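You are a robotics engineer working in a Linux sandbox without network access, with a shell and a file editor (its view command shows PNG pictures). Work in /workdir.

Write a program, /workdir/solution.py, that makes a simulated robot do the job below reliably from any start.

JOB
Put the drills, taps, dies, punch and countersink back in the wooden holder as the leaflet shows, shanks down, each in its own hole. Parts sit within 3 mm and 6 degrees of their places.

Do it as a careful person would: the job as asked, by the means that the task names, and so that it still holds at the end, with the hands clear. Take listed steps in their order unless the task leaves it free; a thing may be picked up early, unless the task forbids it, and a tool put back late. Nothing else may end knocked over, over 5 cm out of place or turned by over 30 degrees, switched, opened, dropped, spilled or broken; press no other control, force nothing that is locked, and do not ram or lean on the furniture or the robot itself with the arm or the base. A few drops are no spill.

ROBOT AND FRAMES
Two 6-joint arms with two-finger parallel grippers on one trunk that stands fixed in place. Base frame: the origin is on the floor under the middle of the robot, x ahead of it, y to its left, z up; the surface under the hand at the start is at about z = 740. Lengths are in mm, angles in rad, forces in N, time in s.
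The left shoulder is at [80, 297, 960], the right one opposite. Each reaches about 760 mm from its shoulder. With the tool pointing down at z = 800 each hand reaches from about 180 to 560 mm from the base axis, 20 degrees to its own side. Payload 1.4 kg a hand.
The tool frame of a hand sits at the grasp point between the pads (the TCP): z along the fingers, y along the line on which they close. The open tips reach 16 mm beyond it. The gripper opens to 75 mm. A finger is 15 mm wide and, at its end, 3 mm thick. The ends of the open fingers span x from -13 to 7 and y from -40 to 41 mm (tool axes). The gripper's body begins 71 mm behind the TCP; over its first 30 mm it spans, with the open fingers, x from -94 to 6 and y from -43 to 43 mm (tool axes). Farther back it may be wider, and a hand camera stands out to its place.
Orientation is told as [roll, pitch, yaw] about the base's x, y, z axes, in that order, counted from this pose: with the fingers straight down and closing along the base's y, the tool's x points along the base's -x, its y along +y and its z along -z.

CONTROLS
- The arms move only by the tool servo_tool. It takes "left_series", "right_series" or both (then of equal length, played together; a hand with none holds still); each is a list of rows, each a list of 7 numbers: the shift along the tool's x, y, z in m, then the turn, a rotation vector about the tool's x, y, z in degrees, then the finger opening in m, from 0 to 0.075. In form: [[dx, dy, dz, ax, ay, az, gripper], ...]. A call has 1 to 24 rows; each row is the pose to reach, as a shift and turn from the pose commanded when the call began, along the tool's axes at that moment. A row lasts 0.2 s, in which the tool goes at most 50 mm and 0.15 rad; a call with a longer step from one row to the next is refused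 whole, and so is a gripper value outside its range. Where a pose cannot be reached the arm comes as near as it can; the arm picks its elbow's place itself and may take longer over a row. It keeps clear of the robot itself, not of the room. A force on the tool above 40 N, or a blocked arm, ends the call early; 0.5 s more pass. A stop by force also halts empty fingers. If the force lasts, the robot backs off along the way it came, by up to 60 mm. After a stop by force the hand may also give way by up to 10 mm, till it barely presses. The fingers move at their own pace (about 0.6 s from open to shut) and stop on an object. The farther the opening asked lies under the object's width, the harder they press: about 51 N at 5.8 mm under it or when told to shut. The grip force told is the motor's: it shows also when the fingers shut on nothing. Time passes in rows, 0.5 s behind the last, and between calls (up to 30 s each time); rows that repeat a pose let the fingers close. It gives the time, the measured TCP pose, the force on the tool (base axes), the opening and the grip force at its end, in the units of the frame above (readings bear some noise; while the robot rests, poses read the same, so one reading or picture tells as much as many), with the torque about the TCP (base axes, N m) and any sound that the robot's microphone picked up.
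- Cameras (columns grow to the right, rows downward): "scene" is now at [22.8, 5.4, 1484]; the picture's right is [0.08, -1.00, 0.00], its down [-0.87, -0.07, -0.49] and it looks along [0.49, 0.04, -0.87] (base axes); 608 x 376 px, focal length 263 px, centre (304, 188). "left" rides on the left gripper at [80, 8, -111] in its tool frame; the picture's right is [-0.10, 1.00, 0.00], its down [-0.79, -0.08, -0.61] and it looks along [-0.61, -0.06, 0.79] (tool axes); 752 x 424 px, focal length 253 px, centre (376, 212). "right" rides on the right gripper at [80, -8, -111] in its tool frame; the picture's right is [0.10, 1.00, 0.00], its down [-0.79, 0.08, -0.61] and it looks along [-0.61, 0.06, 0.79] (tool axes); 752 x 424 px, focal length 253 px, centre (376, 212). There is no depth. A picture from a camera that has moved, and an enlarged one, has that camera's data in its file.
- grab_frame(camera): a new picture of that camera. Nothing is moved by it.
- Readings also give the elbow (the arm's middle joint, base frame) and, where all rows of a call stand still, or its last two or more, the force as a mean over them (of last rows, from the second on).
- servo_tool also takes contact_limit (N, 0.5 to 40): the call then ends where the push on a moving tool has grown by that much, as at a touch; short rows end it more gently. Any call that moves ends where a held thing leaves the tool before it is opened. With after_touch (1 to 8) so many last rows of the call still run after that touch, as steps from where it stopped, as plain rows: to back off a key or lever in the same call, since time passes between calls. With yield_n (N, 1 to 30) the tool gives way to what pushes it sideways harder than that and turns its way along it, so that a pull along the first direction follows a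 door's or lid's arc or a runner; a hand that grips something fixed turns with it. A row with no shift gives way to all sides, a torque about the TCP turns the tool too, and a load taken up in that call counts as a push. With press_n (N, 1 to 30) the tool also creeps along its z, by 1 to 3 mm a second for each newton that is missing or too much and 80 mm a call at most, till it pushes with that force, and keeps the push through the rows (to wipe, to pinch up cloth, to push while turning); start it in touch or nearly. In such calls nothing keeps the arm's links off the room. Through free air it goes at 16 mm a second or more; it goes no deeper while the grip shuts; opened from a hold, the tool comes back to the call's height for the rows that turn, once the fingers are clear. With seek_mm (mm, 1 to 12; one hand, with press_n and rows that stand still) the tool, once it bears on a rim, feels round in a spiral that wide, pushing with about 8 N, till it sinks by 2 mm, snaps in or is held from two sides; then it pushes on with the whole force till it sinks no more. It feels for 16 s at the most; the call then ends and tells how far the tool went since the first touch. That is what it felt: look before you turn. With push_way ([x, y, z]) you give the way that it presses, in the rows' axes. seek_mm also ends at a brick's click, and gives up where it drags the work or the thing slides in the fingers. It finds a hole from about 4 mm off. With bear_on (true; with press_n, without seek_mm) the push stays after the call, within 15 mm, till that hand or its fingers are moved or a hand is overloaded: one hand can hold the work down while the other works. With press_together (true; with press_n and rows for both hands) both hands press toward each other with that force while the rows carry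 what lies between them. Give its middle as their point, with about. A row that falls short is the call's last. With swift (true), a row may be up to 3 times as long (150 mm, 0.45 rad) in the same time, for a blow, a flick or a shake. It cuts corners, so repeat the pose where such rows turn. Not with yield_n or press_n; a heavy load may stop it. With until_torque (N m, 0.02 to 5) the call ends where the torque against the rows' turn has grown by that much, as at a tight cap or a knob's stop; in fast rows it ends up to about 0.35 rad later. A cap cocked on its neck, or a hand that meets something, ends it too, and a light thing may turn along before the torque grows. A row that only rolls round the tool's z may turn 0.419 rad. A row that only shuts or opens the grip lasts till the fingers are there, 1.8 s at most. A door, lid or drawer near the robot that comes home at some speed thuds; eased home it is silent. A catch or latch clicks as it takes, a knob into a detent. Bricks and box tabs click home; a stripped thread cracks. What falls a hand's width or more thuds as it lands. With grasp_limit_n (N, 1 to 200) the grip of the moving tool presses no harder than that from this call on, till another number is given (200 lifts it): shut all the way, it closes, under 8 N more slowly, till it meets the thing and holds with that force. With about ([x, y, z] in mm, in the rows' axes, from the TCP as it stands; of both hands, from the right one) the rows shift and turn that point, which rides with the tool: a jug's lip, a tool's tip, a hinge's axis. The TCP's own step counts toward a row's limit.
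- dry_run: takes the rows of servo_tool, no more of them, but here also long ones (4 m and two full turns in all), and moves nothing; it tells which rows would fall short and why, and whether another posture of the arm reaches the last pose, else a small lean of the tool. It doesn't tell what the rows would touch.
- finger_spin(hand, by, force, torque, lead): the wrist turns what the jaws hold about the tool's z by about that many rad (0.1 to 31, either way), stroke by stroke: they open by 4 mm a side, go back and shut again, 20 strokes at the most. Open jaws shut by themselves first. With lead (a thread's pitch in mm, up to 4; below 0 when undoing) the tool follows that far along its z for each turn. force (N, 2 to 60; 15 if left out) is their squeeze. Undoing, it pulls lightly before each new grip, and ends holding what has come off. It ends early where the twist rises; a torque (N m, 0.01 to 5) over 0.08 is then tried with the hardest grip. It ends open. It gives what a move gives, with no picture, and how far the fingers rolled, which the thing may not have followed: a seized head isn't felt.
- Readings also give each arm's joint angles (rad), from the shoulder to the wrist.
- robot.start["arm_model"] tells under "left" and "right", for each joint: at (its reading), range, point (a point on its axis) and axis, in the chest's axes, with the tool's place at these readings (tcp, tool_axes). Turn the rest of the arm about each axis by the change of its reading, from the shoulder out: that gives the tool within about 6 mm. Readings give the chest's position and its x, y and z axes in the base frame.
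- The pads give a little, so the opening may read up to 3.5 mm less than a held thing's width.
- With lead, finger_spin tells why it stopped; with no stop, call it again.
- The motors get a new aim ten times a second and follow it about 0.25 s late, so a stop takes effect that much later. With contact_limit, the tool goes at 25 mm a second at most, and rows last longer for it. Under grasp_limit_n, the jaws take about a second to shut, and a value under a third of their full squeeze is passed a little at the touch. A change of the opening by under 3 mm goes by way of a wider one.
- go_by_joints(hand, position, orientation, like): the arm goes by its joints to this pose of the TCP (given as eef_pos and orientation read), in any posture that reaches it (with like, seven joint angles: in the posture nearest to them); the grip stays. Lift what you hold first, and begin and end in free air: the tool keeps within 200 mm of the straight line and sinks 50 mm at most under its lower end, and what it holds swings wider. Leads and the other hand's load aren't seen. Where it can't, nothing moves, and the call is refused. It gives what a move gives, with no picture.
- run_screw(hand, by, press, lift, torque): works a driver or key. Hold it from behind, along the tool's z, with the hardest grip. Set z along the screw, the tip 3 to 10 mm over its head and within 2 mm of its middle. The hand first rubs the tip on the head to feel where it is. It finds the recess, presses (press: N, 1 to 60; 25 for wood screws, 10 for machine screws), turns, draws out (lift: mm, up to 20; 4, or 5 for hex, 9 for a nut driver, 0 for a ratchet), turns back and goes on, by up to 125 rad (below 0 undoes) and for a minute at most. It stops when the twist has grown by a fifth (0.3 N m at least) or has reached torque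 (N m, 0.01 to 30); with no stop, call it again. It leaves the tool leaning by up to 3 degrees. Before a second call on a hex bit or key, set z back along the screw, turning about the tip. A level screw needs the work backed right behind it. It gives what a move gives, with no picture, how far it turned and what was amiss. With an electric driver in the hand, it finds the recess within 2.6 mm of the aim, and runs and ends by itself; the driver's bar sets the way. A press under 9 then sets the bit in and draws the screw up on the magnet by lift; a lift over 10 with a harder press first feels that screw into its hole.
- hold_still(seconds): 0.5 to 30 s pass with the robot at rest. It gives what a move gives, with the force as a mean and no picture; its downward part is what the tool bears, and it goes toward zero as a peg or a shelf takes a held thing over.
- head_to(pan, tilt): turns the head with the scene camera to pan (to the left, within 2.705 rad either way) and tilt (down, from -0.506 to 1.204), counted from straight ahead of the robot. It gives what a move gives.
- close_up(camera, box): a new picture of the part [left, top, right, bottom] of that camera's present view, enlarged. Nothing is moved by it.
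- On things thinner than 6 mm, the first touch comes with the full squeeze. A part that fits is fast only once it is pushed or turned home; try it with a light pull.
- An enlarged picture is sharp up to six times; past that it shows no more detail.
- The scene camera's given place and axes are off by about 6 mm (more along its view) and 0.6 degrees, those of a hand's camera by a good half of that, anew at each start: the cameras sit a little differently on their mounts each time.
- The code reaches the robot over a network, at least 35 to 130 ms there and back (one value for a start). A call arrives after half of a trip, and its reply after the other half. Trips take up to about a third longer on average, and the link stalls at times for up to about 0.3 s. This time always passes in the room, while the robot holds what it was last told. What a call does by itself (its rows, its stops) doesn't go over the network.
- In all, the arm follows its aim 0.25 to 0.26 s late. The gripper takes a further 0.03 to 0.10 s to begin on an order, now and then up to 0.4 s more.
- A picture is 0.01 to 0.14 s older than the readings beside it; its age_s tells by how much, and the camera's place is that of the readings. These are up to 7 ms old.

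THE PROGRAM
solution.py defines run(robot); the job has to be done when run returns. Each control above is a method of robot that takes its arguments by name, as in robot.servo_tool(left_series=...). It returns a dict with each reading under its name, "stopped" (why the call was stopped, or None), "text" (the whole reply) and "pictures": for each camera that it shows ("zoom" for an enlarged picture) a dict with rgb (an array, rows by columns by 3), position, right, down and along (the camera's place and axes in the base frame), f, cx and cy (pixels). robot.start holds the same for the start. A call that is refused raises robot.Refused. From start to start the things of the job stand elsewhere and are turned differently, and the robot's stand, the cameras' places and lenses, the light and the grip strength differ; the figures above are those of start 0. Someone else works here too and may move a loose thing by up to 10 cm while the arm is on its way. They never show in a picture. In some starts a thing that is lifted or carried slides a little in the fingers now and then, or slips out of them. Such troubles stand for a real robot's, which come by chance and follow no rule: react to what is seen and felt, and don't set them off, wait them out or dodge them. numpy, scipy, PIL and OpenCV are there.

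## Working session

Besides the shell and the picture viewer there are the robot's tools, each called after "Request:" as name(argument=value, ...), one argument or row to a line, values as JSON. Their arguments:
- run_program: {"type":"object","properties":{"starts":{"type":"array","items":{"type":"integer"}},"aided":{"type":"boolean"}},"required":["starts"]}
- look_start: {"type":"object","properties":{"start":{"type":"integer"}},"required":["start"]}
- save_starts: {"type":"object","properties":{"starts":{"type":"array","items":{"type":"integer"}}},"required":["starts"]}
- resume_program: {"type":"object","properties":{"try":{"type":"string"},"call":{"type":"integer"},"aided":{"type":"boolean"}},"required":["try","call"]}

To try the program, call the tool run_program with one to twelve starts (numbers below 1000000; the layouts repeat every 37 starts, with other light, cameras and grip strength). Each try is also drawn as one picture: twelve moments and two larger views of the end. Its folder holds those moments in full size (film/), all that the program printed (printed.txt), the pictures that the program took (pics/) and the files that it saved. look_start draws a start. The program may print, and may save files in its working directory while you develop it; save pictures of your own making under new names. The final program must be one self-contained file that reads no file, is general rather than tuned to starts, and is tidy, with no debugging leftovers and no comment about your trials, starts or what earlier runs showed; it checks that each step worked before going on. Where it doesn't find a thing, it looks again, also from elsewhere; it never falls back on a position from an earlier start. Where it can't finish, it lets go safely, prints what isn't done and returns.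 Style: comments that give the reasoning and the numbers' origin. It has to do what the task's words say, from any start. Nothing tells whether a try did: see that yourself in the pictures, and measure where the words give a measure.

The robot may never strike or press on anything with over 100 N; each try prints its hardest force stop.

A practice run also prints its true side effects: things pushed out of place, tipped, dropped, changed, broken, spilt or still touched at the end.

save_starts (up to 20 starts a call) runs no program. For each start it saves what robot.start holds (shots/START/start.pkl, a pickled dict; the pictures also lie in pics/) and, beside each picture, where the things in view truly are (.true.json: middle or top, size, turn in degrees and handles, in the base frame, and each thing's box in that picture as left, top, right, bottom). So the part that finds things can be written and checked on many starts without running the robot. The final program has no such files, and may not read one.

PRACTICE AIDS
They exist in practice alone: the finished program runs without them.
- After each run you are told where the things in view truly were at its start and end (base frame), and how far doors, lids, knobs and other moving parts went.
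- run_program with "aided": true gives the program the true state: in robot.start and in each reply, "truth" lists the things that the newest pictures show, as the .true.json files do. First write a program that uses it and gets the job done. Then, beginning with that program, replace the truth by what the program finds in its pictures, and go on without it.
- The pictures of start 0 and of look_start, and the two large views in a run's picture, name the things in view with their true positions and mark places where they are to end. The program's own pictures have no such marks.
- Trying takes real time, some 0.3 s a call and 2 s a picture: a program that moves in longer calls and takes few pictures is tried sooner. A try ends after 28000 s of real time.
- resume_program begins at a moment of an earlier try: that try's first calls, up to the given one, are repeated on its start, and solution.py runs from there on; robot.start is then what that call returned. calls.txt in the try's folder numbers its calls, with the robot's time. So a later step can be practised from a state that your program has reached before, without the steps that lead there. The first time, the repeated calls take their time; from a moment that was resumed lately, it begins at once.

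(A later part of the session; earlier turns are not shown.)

Request:
run_program(
  starts=[3001,3005,3009,3013,3017,3021,3025,3029,3033,3037],
)

```text
start 3001: the program ran to its end; ended at 489 s after 605 calls; force stops 0; side effects: none; picture: runs/045_start3001/film.png
truly, at the start (base frame, mm): smallest twist drill middle [397.0, 244.0, 782.0], turned -54.0 degrees; smallest thread tap middle [301.0, 226.0, 773.0], turned -14.0 degrees; small twist drill middle [326.0, 192.0, 784.0], turned 26.0 degrees; small thread tap middle [373.0, 278.0, 780.0], turned 66.0 degrees; large twist drill middle [408.0, 304.0, 789.0], turned 106.0 degrees; large thread tap middle [433.0, 270.0, 782.0], turned 146.0 degrees; largest twist drill middle [266.0, 200.0, 798.0], turned -174.0 degrees; largest thread tap middle [362.0, 218.0, 785.0], turned -134.0 degrees; red dot punch middle [337.0, 252.0, 789.0], turned -94.0 degrees; gold countersink middle [205.0, 201.0, 767.0], turned -40.0 degrees; smallest thread die middle [277.0, -27.0, 744.0], turned -96.0 degrees; small thread die middle [422.0, -141.0, 745.0], turned 82.0 degrees; large thread die middle [246.0, 48.0, 747.0], turned -156.0 degrees; largest thread die middle [356.0, -125.0, 749.0], turned -116.0 degrees; door lever middle [39.0, 522.0, 1021.0], turned to -0.0 degrees (shut 0.0, open 40.0); leaflet middle [545.0, 60.0, 887.0], turned -89.0 degrees
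truly, at the end (base frame, mm): smallest twist drill middle [442.0, 133.0, 785.0], turned -46.0 degrees; smallest thread tap middle [400.0, 134.0, 776.0], turned -21.0 degrees; small twist drill middle [442.0, 87.0, 787.0], turned 20.0 degrees; small thread tap middle [400.0, 87.0, 783.0], turned 39.0 degrees; large twist drill middle [442.0, 35.0, 792.0], turned 71.0 degrees; large thread tap middle [400.0, 35.0, 785.0], turned 114.0 degrees; largest twist drill middle [442.0, -23.0, 802.0], turned 173.0 degrees; largest thread tap middle [400.0, -23.0, 788.0], turned -151.0 degrees; red dot punch middle [442.0, -76.0, 792.0], turned -98.0 degrees; gold countersink middle [400.0, -76.0, 775.0], turned -141.0 degrees; smallest thread die middle [353.0, 134.0, 759.0], turned -112.0 degrees; small thread die middle [352.0, 88.0, 760.0], turned 62.0 degrees; large thread die middle [352.0, 35.0, 762.0], turned -116.0 degrees; largest thread die middle [353.0, -22.0, 764.0], turned 168.0 degrees; white wash rack middle [349.0, 235.0, 752.0], turned -54.0 degrees; pin link middle [313.0, -384.0, 760.0], turned -95.0 degrees
truly, parts that move: door lever turns from 0 (shut) to 40 (open) degrees: -0 at the start, -0 to -0 on the way, -0 at the end
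Setback: the left arm was stopped: out of reach.
All the parts are in the holder.

start 3005: the program ran to its end; ended at 424 s after 538 calls; force stops 0; side effects: none; picture: runs/045_start3005/film.png
truly, at the start (base frame, mm): smallest twist drill middle [562.0, 284.0, 782.0], turned -68.0 degrees; smallest thread tap middle [464.0, 291.0, 773.0], turned -28.0 degrees; small twist drill middle [480.0, 252.0, 784.0], turned 12.0 degrees; small thread tap middle [546.0, 323.0, 780.0], turned 52.0 degrees; large twist drill middle [587.0, 340.0, 789.0], turned 92.0 degrees; large thread tap middle [602.0, 301.0, 782.0], turned 132.0 degrees; largest twist drill middle [423.0, 274.0, 798.0], turned 172.0 degrees; largest thread tap middle [521.0, 268.0, 785.0], turned -148.0 degrees; red dot punch middle [505.0, 307.0, 789.0], turned -108.0 degrees; gold countersink middle [349.0, 192.0, 767.0], turned -40.0 degrees; smallest thread die middle [372.0, 2.0, 744.0], turned -64.0 degrees; small thread die middle [437.0, -127.0, 745.0], turned 5.0 degrees; large thread die middle [445.0, 12.0, 747.0], turned 74.0 degrees; largest thread die middle [524.0, -166.0, 749.0], turned 123.0 degrees; white wash rack middle [513.0, 287.0, 752.0], turned -68.0 degrees; door middle [-100.0, 522.0, 999.0], turned to 0.0 degrees (shut 0.0, open 100.0)
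truly, at the end (base frame, mm): smallest twist drill middle [592.0, 134.0, 785.0], turned -84.0 degrees; smallest thread tap middle [551.0, 134.0, 776.0], turned -45.0 degrees; small twist drill middle [592.0, 88.0, 787.0], turned -6.0 degrees; small thread tap middle [550.0, 88.0, 783.0], turned 26.0 degrees; large twist drill middle [592.0, 35.0, 792.0], turned 55.0 degrees; large thread tap middle [550.0, 36.0, 785.0], turned 104.0 degrees; largest twist drill middle [592.0, -22.0, 802.0], turned 144.0 degrees; largest thread tap middle [550.0, -23.0, 788.0], turned -177.0 degrees; red dot punch middle [592.0, -77.0, 792.0], turned -132.0 degrees; gold countersink middle [550.0, -77.0, 775.0], turned -48.0 degrees; smallest thread die middle [502.0, 133.0, 759.0], turned -41.0 degrees; small thread die middle [502.0, 88.0, 760.0], turned 21.0 degrees; large thread die middle [502.0, 36.0, 762.0], turned 101.0 degrees; largest thread die middle [502.0, -22.0, 764.0], turned 128.0 degrees; pin link middle [395.0, -378.0, 760.0], turned -83.0 degrees; pin link middle [463.0, -384.0, 760.0], turned -95.0 degrees
truly, parts that move: door turns from 0 (shut) to 100 (open) degrees: 0 at the start, 0 to 0 on the way, 0 at the end; door lever turns from 0 (shut) to 40 (open) degrees: -0 at the start, -0 to -0 on the way, -0 at the end
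All the parts are in the holder.

start 3009: the program ran to its end; ended at 531 s after 624 calls; force stops 0; side effects: none; picture: runs/045_start3009/film.png
truly, at the start (base frame, mm): smallest twist drill middle [544.0, 198.0, 782.0], turned -108.0 degrees; smallest thread tap middle [474.0, 266.0, 773.0], turned -68.0 degrees; small twist drill middle [460.0, 226.0, 784.0], turned -28.0 degrees; small thread tap middle [557.0, 238.0, 780.0], turned 12.0 degrees; large twist drill middle [599.0, 224.0, 789.0], turned 52.0 degrees; large thread tap middle [585.0, 184.0, 782.0], turned 92.0 degrees; largest twist drill middle [432.0, 280.0, 798.0], turned 132.0 degrees; largest thread tap middle [502.0, 212.0, 785.0], turned 172.0 degrees; red dot punch middle [515.0, 252.0, 789.0], turned -148.0 degrees; gold countersink middle [459.0, 35.0, 767.0], turned -1.0 degrees; smallest thread die middle [650.0, -182.0, 744.0], turned -32.0 degrees; small thread die middle [508.0, -248.0, 745.0], turned 81.0 degrees; large thread die middle [614.0, -325.0, 747.0], turned 49.0 degrees; largest thread die middle [467.0, -83.0, 749.0], turned 51.0 degrees; door lever middle [239.0, 472.0, 1021.0], turned to -0.0 degrees (shut 0.0, open 40.0); white wash rack middle [509.0, 232.0, 752.0], turned -108.0 degrees
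truly, at the end (base frame, mm): smallest twist drill middle [642.0, 84.0, 785.0], turned -118.0 degrees; smallest thread tap middle [600.0, 84.0, 776.0], turned -87.0 degrees; small twist drill middle [642.0, 37.0, 787.0], turned -42.0 degrees; small thread tap middle [600.0, 38.0, 783.0], turned -7.0 degrees; large twist drill middle [642.0, -15.0, 792.0], turned 31.0 degrees; large thread tap middle [600.0, -15.0, 785.0], turned 75.0 degrees; largest twist drill middle [642.0, -72.0, 802.0], turned 102.0 degrees; largest thread tap middle [600.0, -73.0, 788.0], turned 148.0 degrees; red dot punch middle [642.0, -127.0, 792.0], turned -178.0 degrees; gold countersink middle [600.0, -127.0, 775.0], turned -23.0 degrees; smallest thread die middle [552.0, 84.0, 759.0], turned -47.0 degrees; small thread die middle [551.0, 38.0, 760.0], turned 105.0 degrees; large thread die middle [552.0, -14.0, 762.0], turned 63.0 degrees; largest thread die middle [553.0, -72.0, 764.0], turned 48.0 degrees; door lever middle [239.0, 472.0, 1021.0], turned to -0.0 degrees (shut 0.0, open 40.0); white wash rack middle [507.0, 232.0, 752.0], turned -108.0 degrees
truly, parts that move: door lever turns from 0 (shut) to 40 (open) degrees: -0 at the start, -0 to -0 on the way, -0 at the end
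Setback: the right arm was stopped: stopped in row 3 (right hand): the held thing left the tool; the commanded pose is now the measured one.
Setback: the M8 die cannot be put in as it is held.
Setback: the M8 die cannot be put in as it is held.
All the parts are in the holder.

start 3013: the program ran to its end; ended at 412 s after 508 calls; force stops 0; side effects: none; picture: runs/045_start3013/film.png
truly, at the start (base frame, mm): smallest twist drill middle [403.0, 323.0, 782.0], turned -58.0 degrees; smallest thread tap middle [306.0, 312.0, 773.0], turned -18.0 degrees; small twist drill middle [328.0, 276.0, 784.0], turned 22.0 degrees; small thread tap middle [381.0, 358.0, 780.0], turned 62.0 degrees; large twist drill middle [418.0, 382.0, 789.0], turned 102.0 degrees; large thread tap middle [440.0, 346.0, 782.0], turned 142.0 degrees; largest twist drill middle [269.0, 289.0, 798.0], turned -178.0 degrees; largest thread tap middle [365.0, 299.0, 785.0], turned -138.0 degrees; red dot punch middle [343.0, 335.0, 789.0], turned -98.0 degrees; gold countersink middle [474.0, 110.0, 767.0], turned -136.0 degrees; smallest thread die middle [451.0, -71.0, 744.0], turned 114.0 degrees; small thread die middle [227.0, 0.0, 745.0], turned -116.0 degrees; large thread die middle [375.0, -98.0, 747.0], turned 170.0 degrees; largest thread die middle [362.0, -203.0, 749.0], turned -145.0 degrees; pin link middle [313.0, -334.0, 760.0], turned -95.0 degrees; pin link middle [245.0, -328.0, 760.0], turned -83.0 degrees
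truly, at the end (base frame, mm): smallest twist drill middle [442.0, 184.0, 785.0], turned -79.0 degrees; smallest thread tap middle [400.0, 184.0, 776.0], turned -38.0 degrees; small twist drill middle [442.0, 138.0, 787.0], turned 3.0 degrees; small thread tap middle [400.0, 138.0, 783.0], turned 26.0 degrees; large twist drill middle [442.0, 86.0, 792.0], turned 60.0 degrees; large thread tap middle [400.0, 85.0, 785.0], turned 104.0 degrees; largest twist drill middle [442.0, 28.0, 802.0], turned 149.0 degrees; largest thread tap middle [400.0, 28.0, 788.0], turned -165.0 degrees; red dot punch middle [442.0, -26.0, 792.0], turned -135.0 degrees; gold countersink middle [400.0, -26.0, 775.0], turned -145.0 degrees; smallest thread die middle [352.0, 185.0, 759.0], turned 82.0 degrees; small thread die middle [352.0, 138.0, 760.0], turned -65.0 degrees; large thread die middle [352.0, 86.0, 762.0], turned 159.0 degrees; largest thread die middle [352.0, 28.0, 764.0], turned -146.0 degrees; white wash rack middle [354.0, 317.0, 752.0], turned -58.0 degrees; pin link middle [313.0, -334.0, 760.0], turned -95.0 degrees
truly, parts that move: door lever turns from 0 (shut) to 40 (open) degrees: -0 at the start, -0 to -0 on the way, -0 at the end
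All the parts are in the holder.

start 3017: the program ran to its end; ended at 425 s after 520 calls; force stops 0; side effects: none; picture: runs/045_start3017/film.png
truly, at the start (base frame, mm): smallest twist drill middle [490.0, 237.0, 782.0], turned -63.0 degrees; smallest thread tap middle [392.0, 233.0, 773.0], turned -23.0 degrees; small twist drill middle [412.0, 196.0, 784.0], turned 17.0 degrees; small thread tap middle [470.0, 274.0, 780.0], turned 57.0 degrees; large twist drill middle [509.0, 294.0, 789.0], turned 97.0 degrees; large thread tap middle [529.0, 257.0, 782.0], turned 137.0 degrees; largest twist drill middle [353.0, 213.0, 798.0], turned 177.0 degrees; largest thread tap middle [451.0, 216.0, 785.0], turned -143.0 degrees; red dot punch middle [431.0, 254.0, 789.0], turned -103.0 degrees; gold countersink middle [318.0, 103.0, 767.0], turned -81.0 degrees; smallest thread die middle [375.0, -292.0, 744.0], turned -63.0 degrees; small thread die middle [341.0, 43.0, 745.0], turned 29.0 degrees; large thread die middle [419.0, -204.0, 747.0], turned 121.0 degrees; largest thread die middle [508.0, -125.0, 749.0], turned 18.0 degrees; white wash rack middle [441.0, 235.0, 752.0], turned -63.0 degrees; door lever middle [139.0, 522.0, 1021.0], turned to -0.0 degrees (shut 0.0, open 40.0)
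truly, at the end (base frame, mm): smallest twist drill middle [542.0, 134.0, 785.0], turned -84.0 degrees; smallest thread tap middle [500.0, 134.0, 776.0], turned -31.0 degrees; small twist drill middle [542.0, 88.0, 787.0], turned 10.0 degrees; small thread tap middle [500.0, 88.0, 783.0], turned 37.0 degrees; large twist drill middle [542.0, 36.0, 792.0], turned 70.0 degrees; large thread tap middle [500.0, 36.0, 785.0], turned 110.0 degrees; largest twist drill middle [542.0, -22.0, 802.0], turned 160.0 degrees; largest thread tap middle [501.0, -22.0, 788.0], turned -167.0 degrees; red dot punch middle [542.0, -76.0, 792.0], turned -124.0 degrees; gold countersink middle [500.0, -76.0, 775.0], turned -65.0 degrees; smallest thread die middle [452.0, 135.0, 759.0], turned -18.0 degrees; small thread die middle [453.0, 88.0, 760.0], turned 44.0 degrees; large thread die middle [452.0, 36.0, 762.0], turned 121.0 degrees; largest thread die middle [452.0, -22.0, 764.0], turned -58.0 degrees; white wash rack middle [440.0, 235.0, 752.0], turned -62.0 degrees; pin link middle [345.0, -378.0, 760.0], turned -83.0 degrees
truly, parts that move: door lever turns from 0 (shut) to 40 (open) degrees: -0 at the start, -0 to -0 on the way, -0 at the end
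Setback: the M12 die is not where it was.
All the parts are in the holder.

start 3021: the program ran to its end; ended at 439 s after 539 calls; force stops 0; side effects: none; picture: runs/045_start3021/film.png
truly, at the start (base frame, mm): smallest twist drill middle [567.0, 266.0, 782.0], turned -86.0 degrees; smallest thread tap middle [477.0, 301.0, 773.0], turned -46.0 degrees; small twist drill middle [480.0, 259.0, 784.0], turned -6.0 degrees; small thread tap middle [564.0, 308.0, 780.0], turned 34.0 degrees; large twist drill middle [608.0, 311.0, 789.0], turned 74.0 degrees; large thread tap middle [611.0, 269.0, 782.0], turned 114.0 degrees; largest twist drill middle [433.0, 298.0, 798.0], turned 154.0 degrees; largest thread tap middle [524.0, 262.0, 785.0], turned -166.0 degrees; red dot punch middle [520.0, 304.0, 789.0], turned -126.0 degrees; gold countersink middle [352.0, 137.0, 767.0], turned 17.0 degrees; smallest thread die middle [360.0, -294.0, 744.0], turned 34.0 degrees; small thread die middle [431.0, -183.0, 745.0], turned -177.0 degrees; large thread die middle [608.0, -317.0, 747.0], turned -86.0 degrees; largest thread die middle [498.0, -125.0, 749.0], turned -109.0 degrees; white wash rack middle [522.0, 283.0, 752.0], turned -86.0 degrees; pin link middle [395.0, -378.0, 760.0], turned -83.0 degrees
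truly, at the end (base frame, mm): smallest twist drill middle [592.0, 133.0, 785.0], turned -98.0 degrees; smallest thread tap middle [550.0, 133.0, 776.0], turned -64.0 degrees; small twist drill middle [592.0, 87.0, 787.0], turned -22.0 degrees; small thread tap middle [550.0, 87.0, 783.0], turned 11.0 degrees; large twist drill middle [592.0, 35.0, 792.0], turned 47.0 degrees; large thread tap middle [550.0, 35.0, 785.0], turned 90.0 degrees; largest twist drill middle [592.0, -23.0, 802.0], turned 124.0 degrees; largest thread tap middle [550.0, -22.0, 788.0], turned 166.0 degrees; red dot punch middle [592.0, -76.0, 792.0], turned -151.0 degrees; gold countersink middle [550.0, -77.0, 775.0], turned 19.0 degrees; smallest thread die middle [502.0, 134.0, 759.0], turned 77.0 degrees; small thread die middle [502.0, 88.0, 760.0], turned -153.0 degrees; large thread die middle [502.0, 36.0, 762.0], turned 12.0 degrees; largest thread die middle [502.0, -22.0, 764.0], turned -178.0 degrees; pin link middle [395.0, -378.0, 760.0], turned -83.0 degrees; white wash rack middle [521.0, 283.0, 752.0], turned -86.0 degrees
truly, parts that move: door lever turns from 0 (shut) to 40 (open) degrees: -0 at the start, -0 to -0 on the way, -0 at the end
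All the parts are in the holder.

start 3025: the program ran to its end; ended at 435 s after 561 calls; force stops 0; side effects: none; picture: runs/045_start3025/film.png
truly, at the start (base frame, mm): smallest twist drill middle [456.0, 234.0, 782.0], turned -78.0 degrees; smallest thread tap middle [361.0, 256.0, 773.0], turned -38.0 degrees; small twist drill middle [370.0, 215.0, 784.0], turned 2.0 degrees; small thread tap middle [447.0, 275.0, 780.0], turned 42.0 degrees; large twist drill middle [490.0, 284.0, 789.0], turned 82.0 degrees; large thread tap middle [499.0, 243.0, 782.0], turned 122.0 degrees; largest twist drill middle [318.0, 246.0, 798.0], turned 162.0 degrees; largest thread tap middle [413.0, 224.0, 785.0], turned -158.0 degrees; red dot punch middle [404.0, 265.0, 789.0], turned -118.0 degrees; gold countersink middle [446.0, 144.0, 767.0], turned 117.0 degrees; smallest thread die middle [322.0, -324.0, 744.0], turned -21.0 degrees; small thread die middle [440.0, -247.0, 745.0], turned 70.0 degrees; large thread die middle [356.0, -201.0, 747.0], turned -111.0 degrees; largest thread die middle [337.0, -106.0, 749.0], turned -131.0 degrees; white wash rack middle [409.0, 245.0, 752.0], turned -78.0 degrees; door lever middle [89.0, 472.0, 1021.0], turned to -0.0 degrees (shut 0.0, open 40.0)
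truly, at the end (base frame, mm): smallest twist drill middle [492.0, 84.0, 785.0], turned -95.0 degrees; smallest thread tap middle [450.0, 84.0, 776.0], turned -56.0 degrees; small twist drill middle [492.0, 37.0, 787.0], turned -13.0 degrees; small thread tap middle [450.0, 38.0, 783.0], turned 12.0 degrees; large twist drill middle [492.0, -14.0, 792.0], turned 48.0 degrees; large thread tap middle [450.0, -14.0, 785.0], turned 91.0 degrees; largest twist drill middle [492.0, -72.0, 802.0], turned 130.0 degrees; largest thread tap middle [450.0, -72.0, 788.0], turned 152.0 degrees; red dot punch middle [492.0, -126.0, 792.0], turned -135.0 degrees; gold countersink middle [450.0, -126.0, 775.0], turned 71.0 degrees; smallest thread die middle [403.0, 84.0, 759.0], turned 53.0 degrees; small thread die middle [403.0, 38.0, 760.0], turned 85.0 degrees; large thread die middle [402.0, -13.0, 762.0], turned -110.0 degrees; largest thread die middle [402.0, -71.0, 764.0], turned -112.0 degrees; white wash rack middle [408.0, 245.0, 752.0], turned -78.0 degrees; pin link middle [295.0, -428.0, 760.0], turned -83.0 degrees
truly, parts that move: door lever turns from 0 (shut) to 40 (open) degrees: -0 at the start, -0 to -0 on the way, -0 at the end
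All the parts are in the holder.

start 3029: the program ran to its end; ended at 463 s after 597 calls; force stops 0; side effects: none; picture: runs/045_start3029/film.png
truly, at the start (base frame, mm): smallest twist drill middle [547.0, 181.0, 782.0], turned -99.0 degrees; smallest thread tap middle [467.0, 236.0, 773.0], turned -59.0 degrees; small twist drill middle [460.0, 195.0, 784.0], turned -19.0 degrees; small thread tap middle [554.0, 223.0, 780.0], turned 21.0 degrees; large twist drill middle [597.0, 216.0, 789.0], turned 61.0 degrees; large thread tap middle [591.0, 175.0, 782.0], turned 101.0 degrees; largest twist drill middle [423.0, 243.0, 798.0], turned 141.0 degrees; largest thread tap middle [504.0, 188.0, 785.0], turned -179.0 degrees; red dot punch middle [510.0, 230.0, 789.0], turned -139.0 degrees; gold countersink middle [470.0, -180.0, 767.0], turned 125.0 degrees; smallest thread die middle [690.0, -240.0, 744.0], turned 10.0 degrees; small thread die middle [422.0, -93.0, 745.0], turned 69.0 degrees; large thread die middle [624.0, -322.0, 747.0], turned 160.0 degrees; largest thread die middle [442.0, 11.0, 749.0], turned 140.0 degrees; white wash rack middle [507.0, 209.0, 752.0], turned -99.0 degrees; pin link middle [445.0, -428.0, 760.0], turned -83.0 degrees
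truly, at the end (base frame, mm): smallest twist drill middle [642.0, 84.0, 785.0], turned -104.0 degrees; smallest thread tap middle [600.0, 84.0, 776.0], turned -71.0 degrees; small twist drill middle [642.0, 37.0, 787.0], turned -28.0 degrees; small thread tap middle [600.0, 37.0, 783.0], turned 5.0 degrees; large twist drill middle [642.0, -15.0, 792.0], turned 42.0 degrees; large thread tap middle [600.0, -14.0, 785.0], turned 83.0 degrees; largest twist drill middle [642.0, -72.0, 802.0], turned 118.0 degrees; largest thread tap middle [600.0, -73.0, 788.0], turned 161.0 degrees; red dot punch middle [642.0, -127.0, 792.0], turned -157.0 degrees; gold countersink middle [600.0, -127.0, 775.0], turned 126.0 degrees; smallest thread die middle [551.0, 84.0, 759.0], turned 43.0 degrees; small thread die middle [552.0, 38.0, 760.0], turned 74.0 degrees; large thread die middle [552.0, -15.0, 762.0], turned -178.0 degrees; largest thread die middle [551.0, -72.0, 764.0], turned 115.0 degrees; white wash rack middle [506.0, 209.0, 752.0], turned -99.0 degrees; pin link middle [445.0, -428.0, 760.0], turned -83.0 degrees
truly, parts that move: door turns from 0 (shut) to 100 (open) degrees: 0 at the start, 0 to 0 on the way, 0 at the end
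All the parts are in the holder.

start 3033: the program ran to its end; ended at 456 s after 550 calls; force stops 0; side effects: none; picture: runs/045_start3033/film.png
truly, at the start (base frame, mm): smallest twist drill middle [502.0, 277.0, 782.0], turned -100.0 degrees; smallest thread tap middle [422.0, 333.0, 773.0], turned -60.0 degrees; small twist drill middle [415.0, 291.0, 784.0], turned -20.0 degrees; small thread tap middle [509.0, 318.0, 780.0], turned 20.0 degrees; large twist drill middle [552.0, 311.0, 789.0], turned 60.0 degrees; large thread tap middle [545.0, 269.0, 782.0], turned 100.0 degrees; largest twist drill middle [379.0, 340.0, 798.0], turned 140.0 degrees; largest thread tap middle [458.0, 284.0, 785.0], turned -180.0 degrees; red dot punch middle [465.0, 325.0, 789.0], turned -140.0 degrees; gold countersink middle [430.0, 201.0, 767.0], turned 170.0 degrees; smallest thread die middle [333.0, -119.0, 744.0], turned 31.0 degrees; small thread die middle [492.0, -181.0, 745.0], turned 146.0 degrees; large thread die middle [342.0, 31.0, 747.0], turned 80.0 degrees; largest thread die middle [394.0, -238.0, 749.0], turned 44.0 degrees; door lever middle [139.0, 522.0, 1021.0], turned to -0.0 degrees (shut 0.0, open 40.0); white wash rack middle [462.0, 305.0, 752.0], turned -100.0 degrees
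truly, at the end (base frame, mm): smallest twist drill middle [542.0, 133.0, 785.0], turned -117.0 degrees; smallest thread tap middle [500.0, 134.0, 776.0], turned -87.0 degrees; small twist drill middle [542.0, 87.0, 787.0], turned -41.0 degrees; small thread tap middle [500.0, 87.0, 783.0], turned -8.0 degrees; large twist drill middle [542.0, 36.0, 792.0], turned 31.0 degrees; large thread tap middle [500.0, 35.0, 785.0], turned 73.0 degrees; largest twist drill middle [542.0, -22.0, 802.0], turned 100.0 degrees; largest thread tap middle [500.0, -23.0, 788.0], turned 157.0 degrees; red dot punch middle [542.0, -77.0, 792.0], turned -169.0 degrees; gold countersink middle [500.0, -76.0, 775.0], turned 165.0 degrees; smallest thread die middle [453.0, 134.0, 759.0], turned 47.0 degrees; small thread die middle [452.0, 88.0, 760.0], turned 165.0 degrees; large thread die middle [451.0, 36.0, 762.0], turned 110.0 degrees; largest thread die middle [453.0, -22.0, 764.0], turned 59.0 degrees; white wash rack middle [461.0, 304.0, 752.0], turned -99.0 degrees; pin link middle [345.0, -378.0, 760.0], turned -83.0 degrees
truly, parts that move: door lever turns from 0 (shut) to 40 (open) degrees: -0 at the start, -0 to -0 on the way, -0 at the end
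All the parts are in the holder.

start 3037: the program ran to its end; ended at 488 s after 590 calls; force stops 0; side effects: none; picture: runs/045_start3037/film.png
truly, at the start (base frame, mm): smallest twist drill middle [505.0, 382.0, 782.0], turned -104.0 degrees; small twist drill middle [419.0, 403.0, 784.0], turned -24.0 degrees; small thread tap middle [515.0, 423.0, 780.0], turned 16.0 degrees; large twist drill middle [557.0, 413.0, 789.0], turned 56.0 degrees; large thread tap middle [547.0, 372.0, 782.0], turned 96.0 degrees; largest twist drill middle [386.0, 454.0, 798.0], turned 136.0 degrees; largest thread tap middle [462.0, 393.0, 785.0], turned 176.0 degrees; red dot punch middle [472.0, 434.0, 789.0], turned -144.0 degrees; gold countersink middle [313.0, 116.0, 767.0], turned 157.0 degrees; smallest thread die middle [554.0, -145.0, 744.0], turned 49.0 degrees; small thread die middle [462.0, -8.0, 745.0], turned 38.0 degrees; large thread die middle [385.0, 146.0, 747.0], turned 59.0 degrees; largest thread die middle [372.0, -14.0, 749.0], turned 11.0 degrees; door lever middle [139.0, 672.0, 1021.0], turned to -0.0 degrees (shut 0.0, open 40.0); roller link middle [370.0, -320.0, 754.0], turned -76.0 degrees; roller link middle [378.0, -409.0, 754.0], turned -110.0 degrees
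truly, at the end (base frame, mm): smallest twist drill middle [543.0, 284.0, 785.0], turned -115.0 degrees; smallest thread tap middle [501.0, 284.0, 776.0], turned -84.0 degrees; small twist drill middle [542.0, 238.0, 787.0], turned -47.0 degrees; small thread tap middle [500.0, 238.0, 783.0], turned -6.0 degrees; large twist drill middle [543.0, 185.0, 792.0], turned 30.0 degrees; large thread tap middle [501.0, 186.0, 785.0], turned 74.0 degrees; largest twist drill middle [542.0, 128.0, 802.0], turned 91.0 degrees; largest thread tap middle [501.0, 128.0, 788.0], turned 143.0 degrees; red dot punch middle [542.0, 74.0, 792.0], turned -165.0 degrees; gold countersink middle [500.0, 74.0, 775.0], turned 165.0 degrees; smallest thread die middle [452.0, 284.0, 759.0], turned 93.0 degrees; small thread die middle [453.0, 238.0, 760.0], turned 68.0 degrees; large thread die middle [452.0, 185.0, 762.0], turned 57.0 degrees; largest thread die middle [451.0, 128.0, 764.0], turned 33.0 degrees; pin link middle [345.0, -228.0, 760.0], turned -83.0 degrees; roller link middle [370.0, -320.0, 754.0], turned -76.0 degrees
truly, parts that move: door lever turns from 0 (shut) to 40 (open) degrees: -0 at the start, -0 to -0 on the way, -0 at the end
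Setback: the M8 die cannot be put in as it is held.
Setback: the M8 die cannot be put in as it is held.
All the parts are in the holder.
```

```bash
cd /workdir; md5sum solution.py; wc solution.py; ls runs | tail -15; ls runs/045_start3009; python3 -m py_compile solution.py && echo ok; grep -n "open(\|np.load\|imread\|imwrite\|truth\|pickle" solution.py | head
```

```text
6834700fa030e933810ec2670770b5ba  solution.py
  2450  16683 130239 solution.py
044_start2232
044_start2234
044_start2241
044_start2247
044_start2256
045_start3001
045_start3005
045_start3009
045_start3013
045_start3017
045_start3021
045_start3025
045_start3029
045_start3033
045_start3037
calls.txt
film
film.png
pics
printed.txt
solution.py
ok
2167:                # seems free in truth lies on the chamfer, which tells by how much.
```

```bash
cd /workdir; for d in runs/045_start*; do echo "== $d"; cat $d/printed.txt | head -30; done
```

```text
== runs/045_start3001
Setback: the left arm was stopped: out of reach.
All the parts are in the holder.
== runs/045_start3005
All the parts are in the holder.
== runs/045_start3009
Setback: the right arm was stopped: stopped in row 3 (right hand): the held thing left the tool; the commanded pose is now the measured one.
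Setback: the M8 die cannot be put in as it is held.
Setback: the M8 die cannot be put in as it is held.
All the parts are in the holder.
== runs/045_start3013
All the parts are in the holder.
== runs/045_start3017
Setback: the M12 die is not where it was.
All the parts are in the holder.
== runs/045_start3021
All the parts are in the holder.
== runs/045_start3025
All the parts are in the holder.
== runs/045_start3029
All the parts are in the holder.
== runs/045_start3033
All the parts are in the holder.
== runs/045_start3037
Setback: the M8 die cannot be put in as it is held.
Setback: the M8 die cannot be put in as it is held.
All the parts are in the holder.
```

View /workdir/runs/045_start3009/film.png

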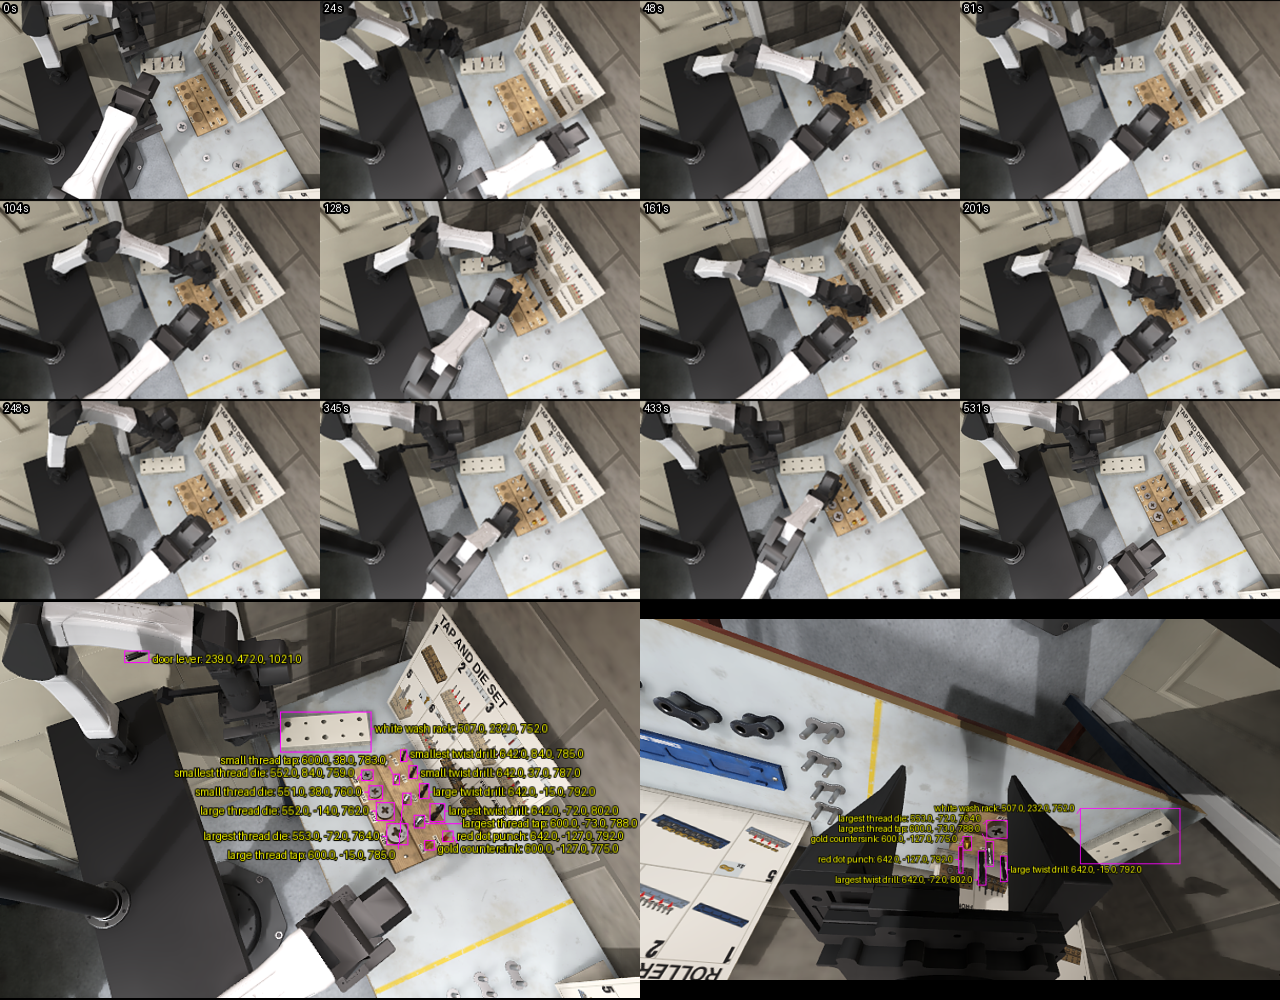

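```bash
cd /workdir; for d in runs/045_start*; do cmp $d/solution.py solution.py && echo "$d same"; done; grep -n -i "start [0-9]\|trial\|earlier run\|debug\|TODO\|practice" solution.py | head; sed -n 1,60p solution.py
```

```text
runs/045_start3001 same
runs/045_start3005 same
runs/045_start3009 same
runs/045_start3013 same
runs/045_start3017 same
runs/045_start3021 same
runs/045_start3025 same
runs/045_start3029 same
runs/045_start3033 same
runs/045_start3037 same
340:        def misses(trial):
341:            pixels = map(View.project, views, [edges.points for edges in models], place(trial[:count]))
342:            return np.sum((np.vstack(list(pixels)) - found) * normals, axis=1) + swell @ trial[count:]
"""Put the drills, taps, dies, punch and countersink back in their wooden holder.

The holes have under a millimetre of play, while the arms' readings are off by millimetres and
degrees, so the job is done by sight. The shapes of the things are known, their places are not.
Their edges are matched to the pictures: that first finds them, and then, since the holder is
screwed down, corrects an arm's error each time that its camera looks.

The parts go back in the leaflet's order: drills, punch, taps, countersink, dies. One hand takes
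a part. Both hands' cameras measure how it sits in the fingers and line its foot up over its
hole, into which it is let down in short steps, and they check it once it has been let go. A
part that has been moved or has slipped out is searched for, and taken from where it is found.

Lengths are in mm, and angles in rad where degrees are not named.
"""

from contextlib import suppress
from functools import lru_cache
from itertools import islice, product

import cv2
import numpy as np
from scipy.linalg import block_diag
from scipy.spatial import ConvexHull
from scipy.spatial.distance import cdist
from scipy.spatial.transform import Rotation

UP = np.array([0.0, 0.0, 1.0])
TOOL_DOWN = np.diag([-1.0, 1.0, -1.0])      # the tool's axes at orientation zero


# ---------------------------------------------------------------------------------------
# Poses (4 x 4 matrices, lengths in mm) and convex solids
# ---------------------------------------------------------------------------------------

def frame(axes=None, origin=(0, 0, 0)):
    pose = np.eye(4)
    if axes is not None:
        pose[:3, :3] = axes
    pose[:3, 3] = origin
    return pose


def turn(vector):
    return cv2.Rodrigues(np.asarray(vector, float))[0]


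def turn_vector(axes):
    return Rotation.from_matrix(axes).as_rotvec()


def inverse(pose):
    return frame(pose[:3, :3].T, -pose[:3, :3].T @ pose[:3, 3])


def carry(pose, points):
    return np.asarray(points, float) @ pose[:3, :3].T + pose[:3, 3]


def flat_frame(x, y, z, yaw=0.0):
    return frame(turn([0, 0, yaw]), (x, y, z))
```

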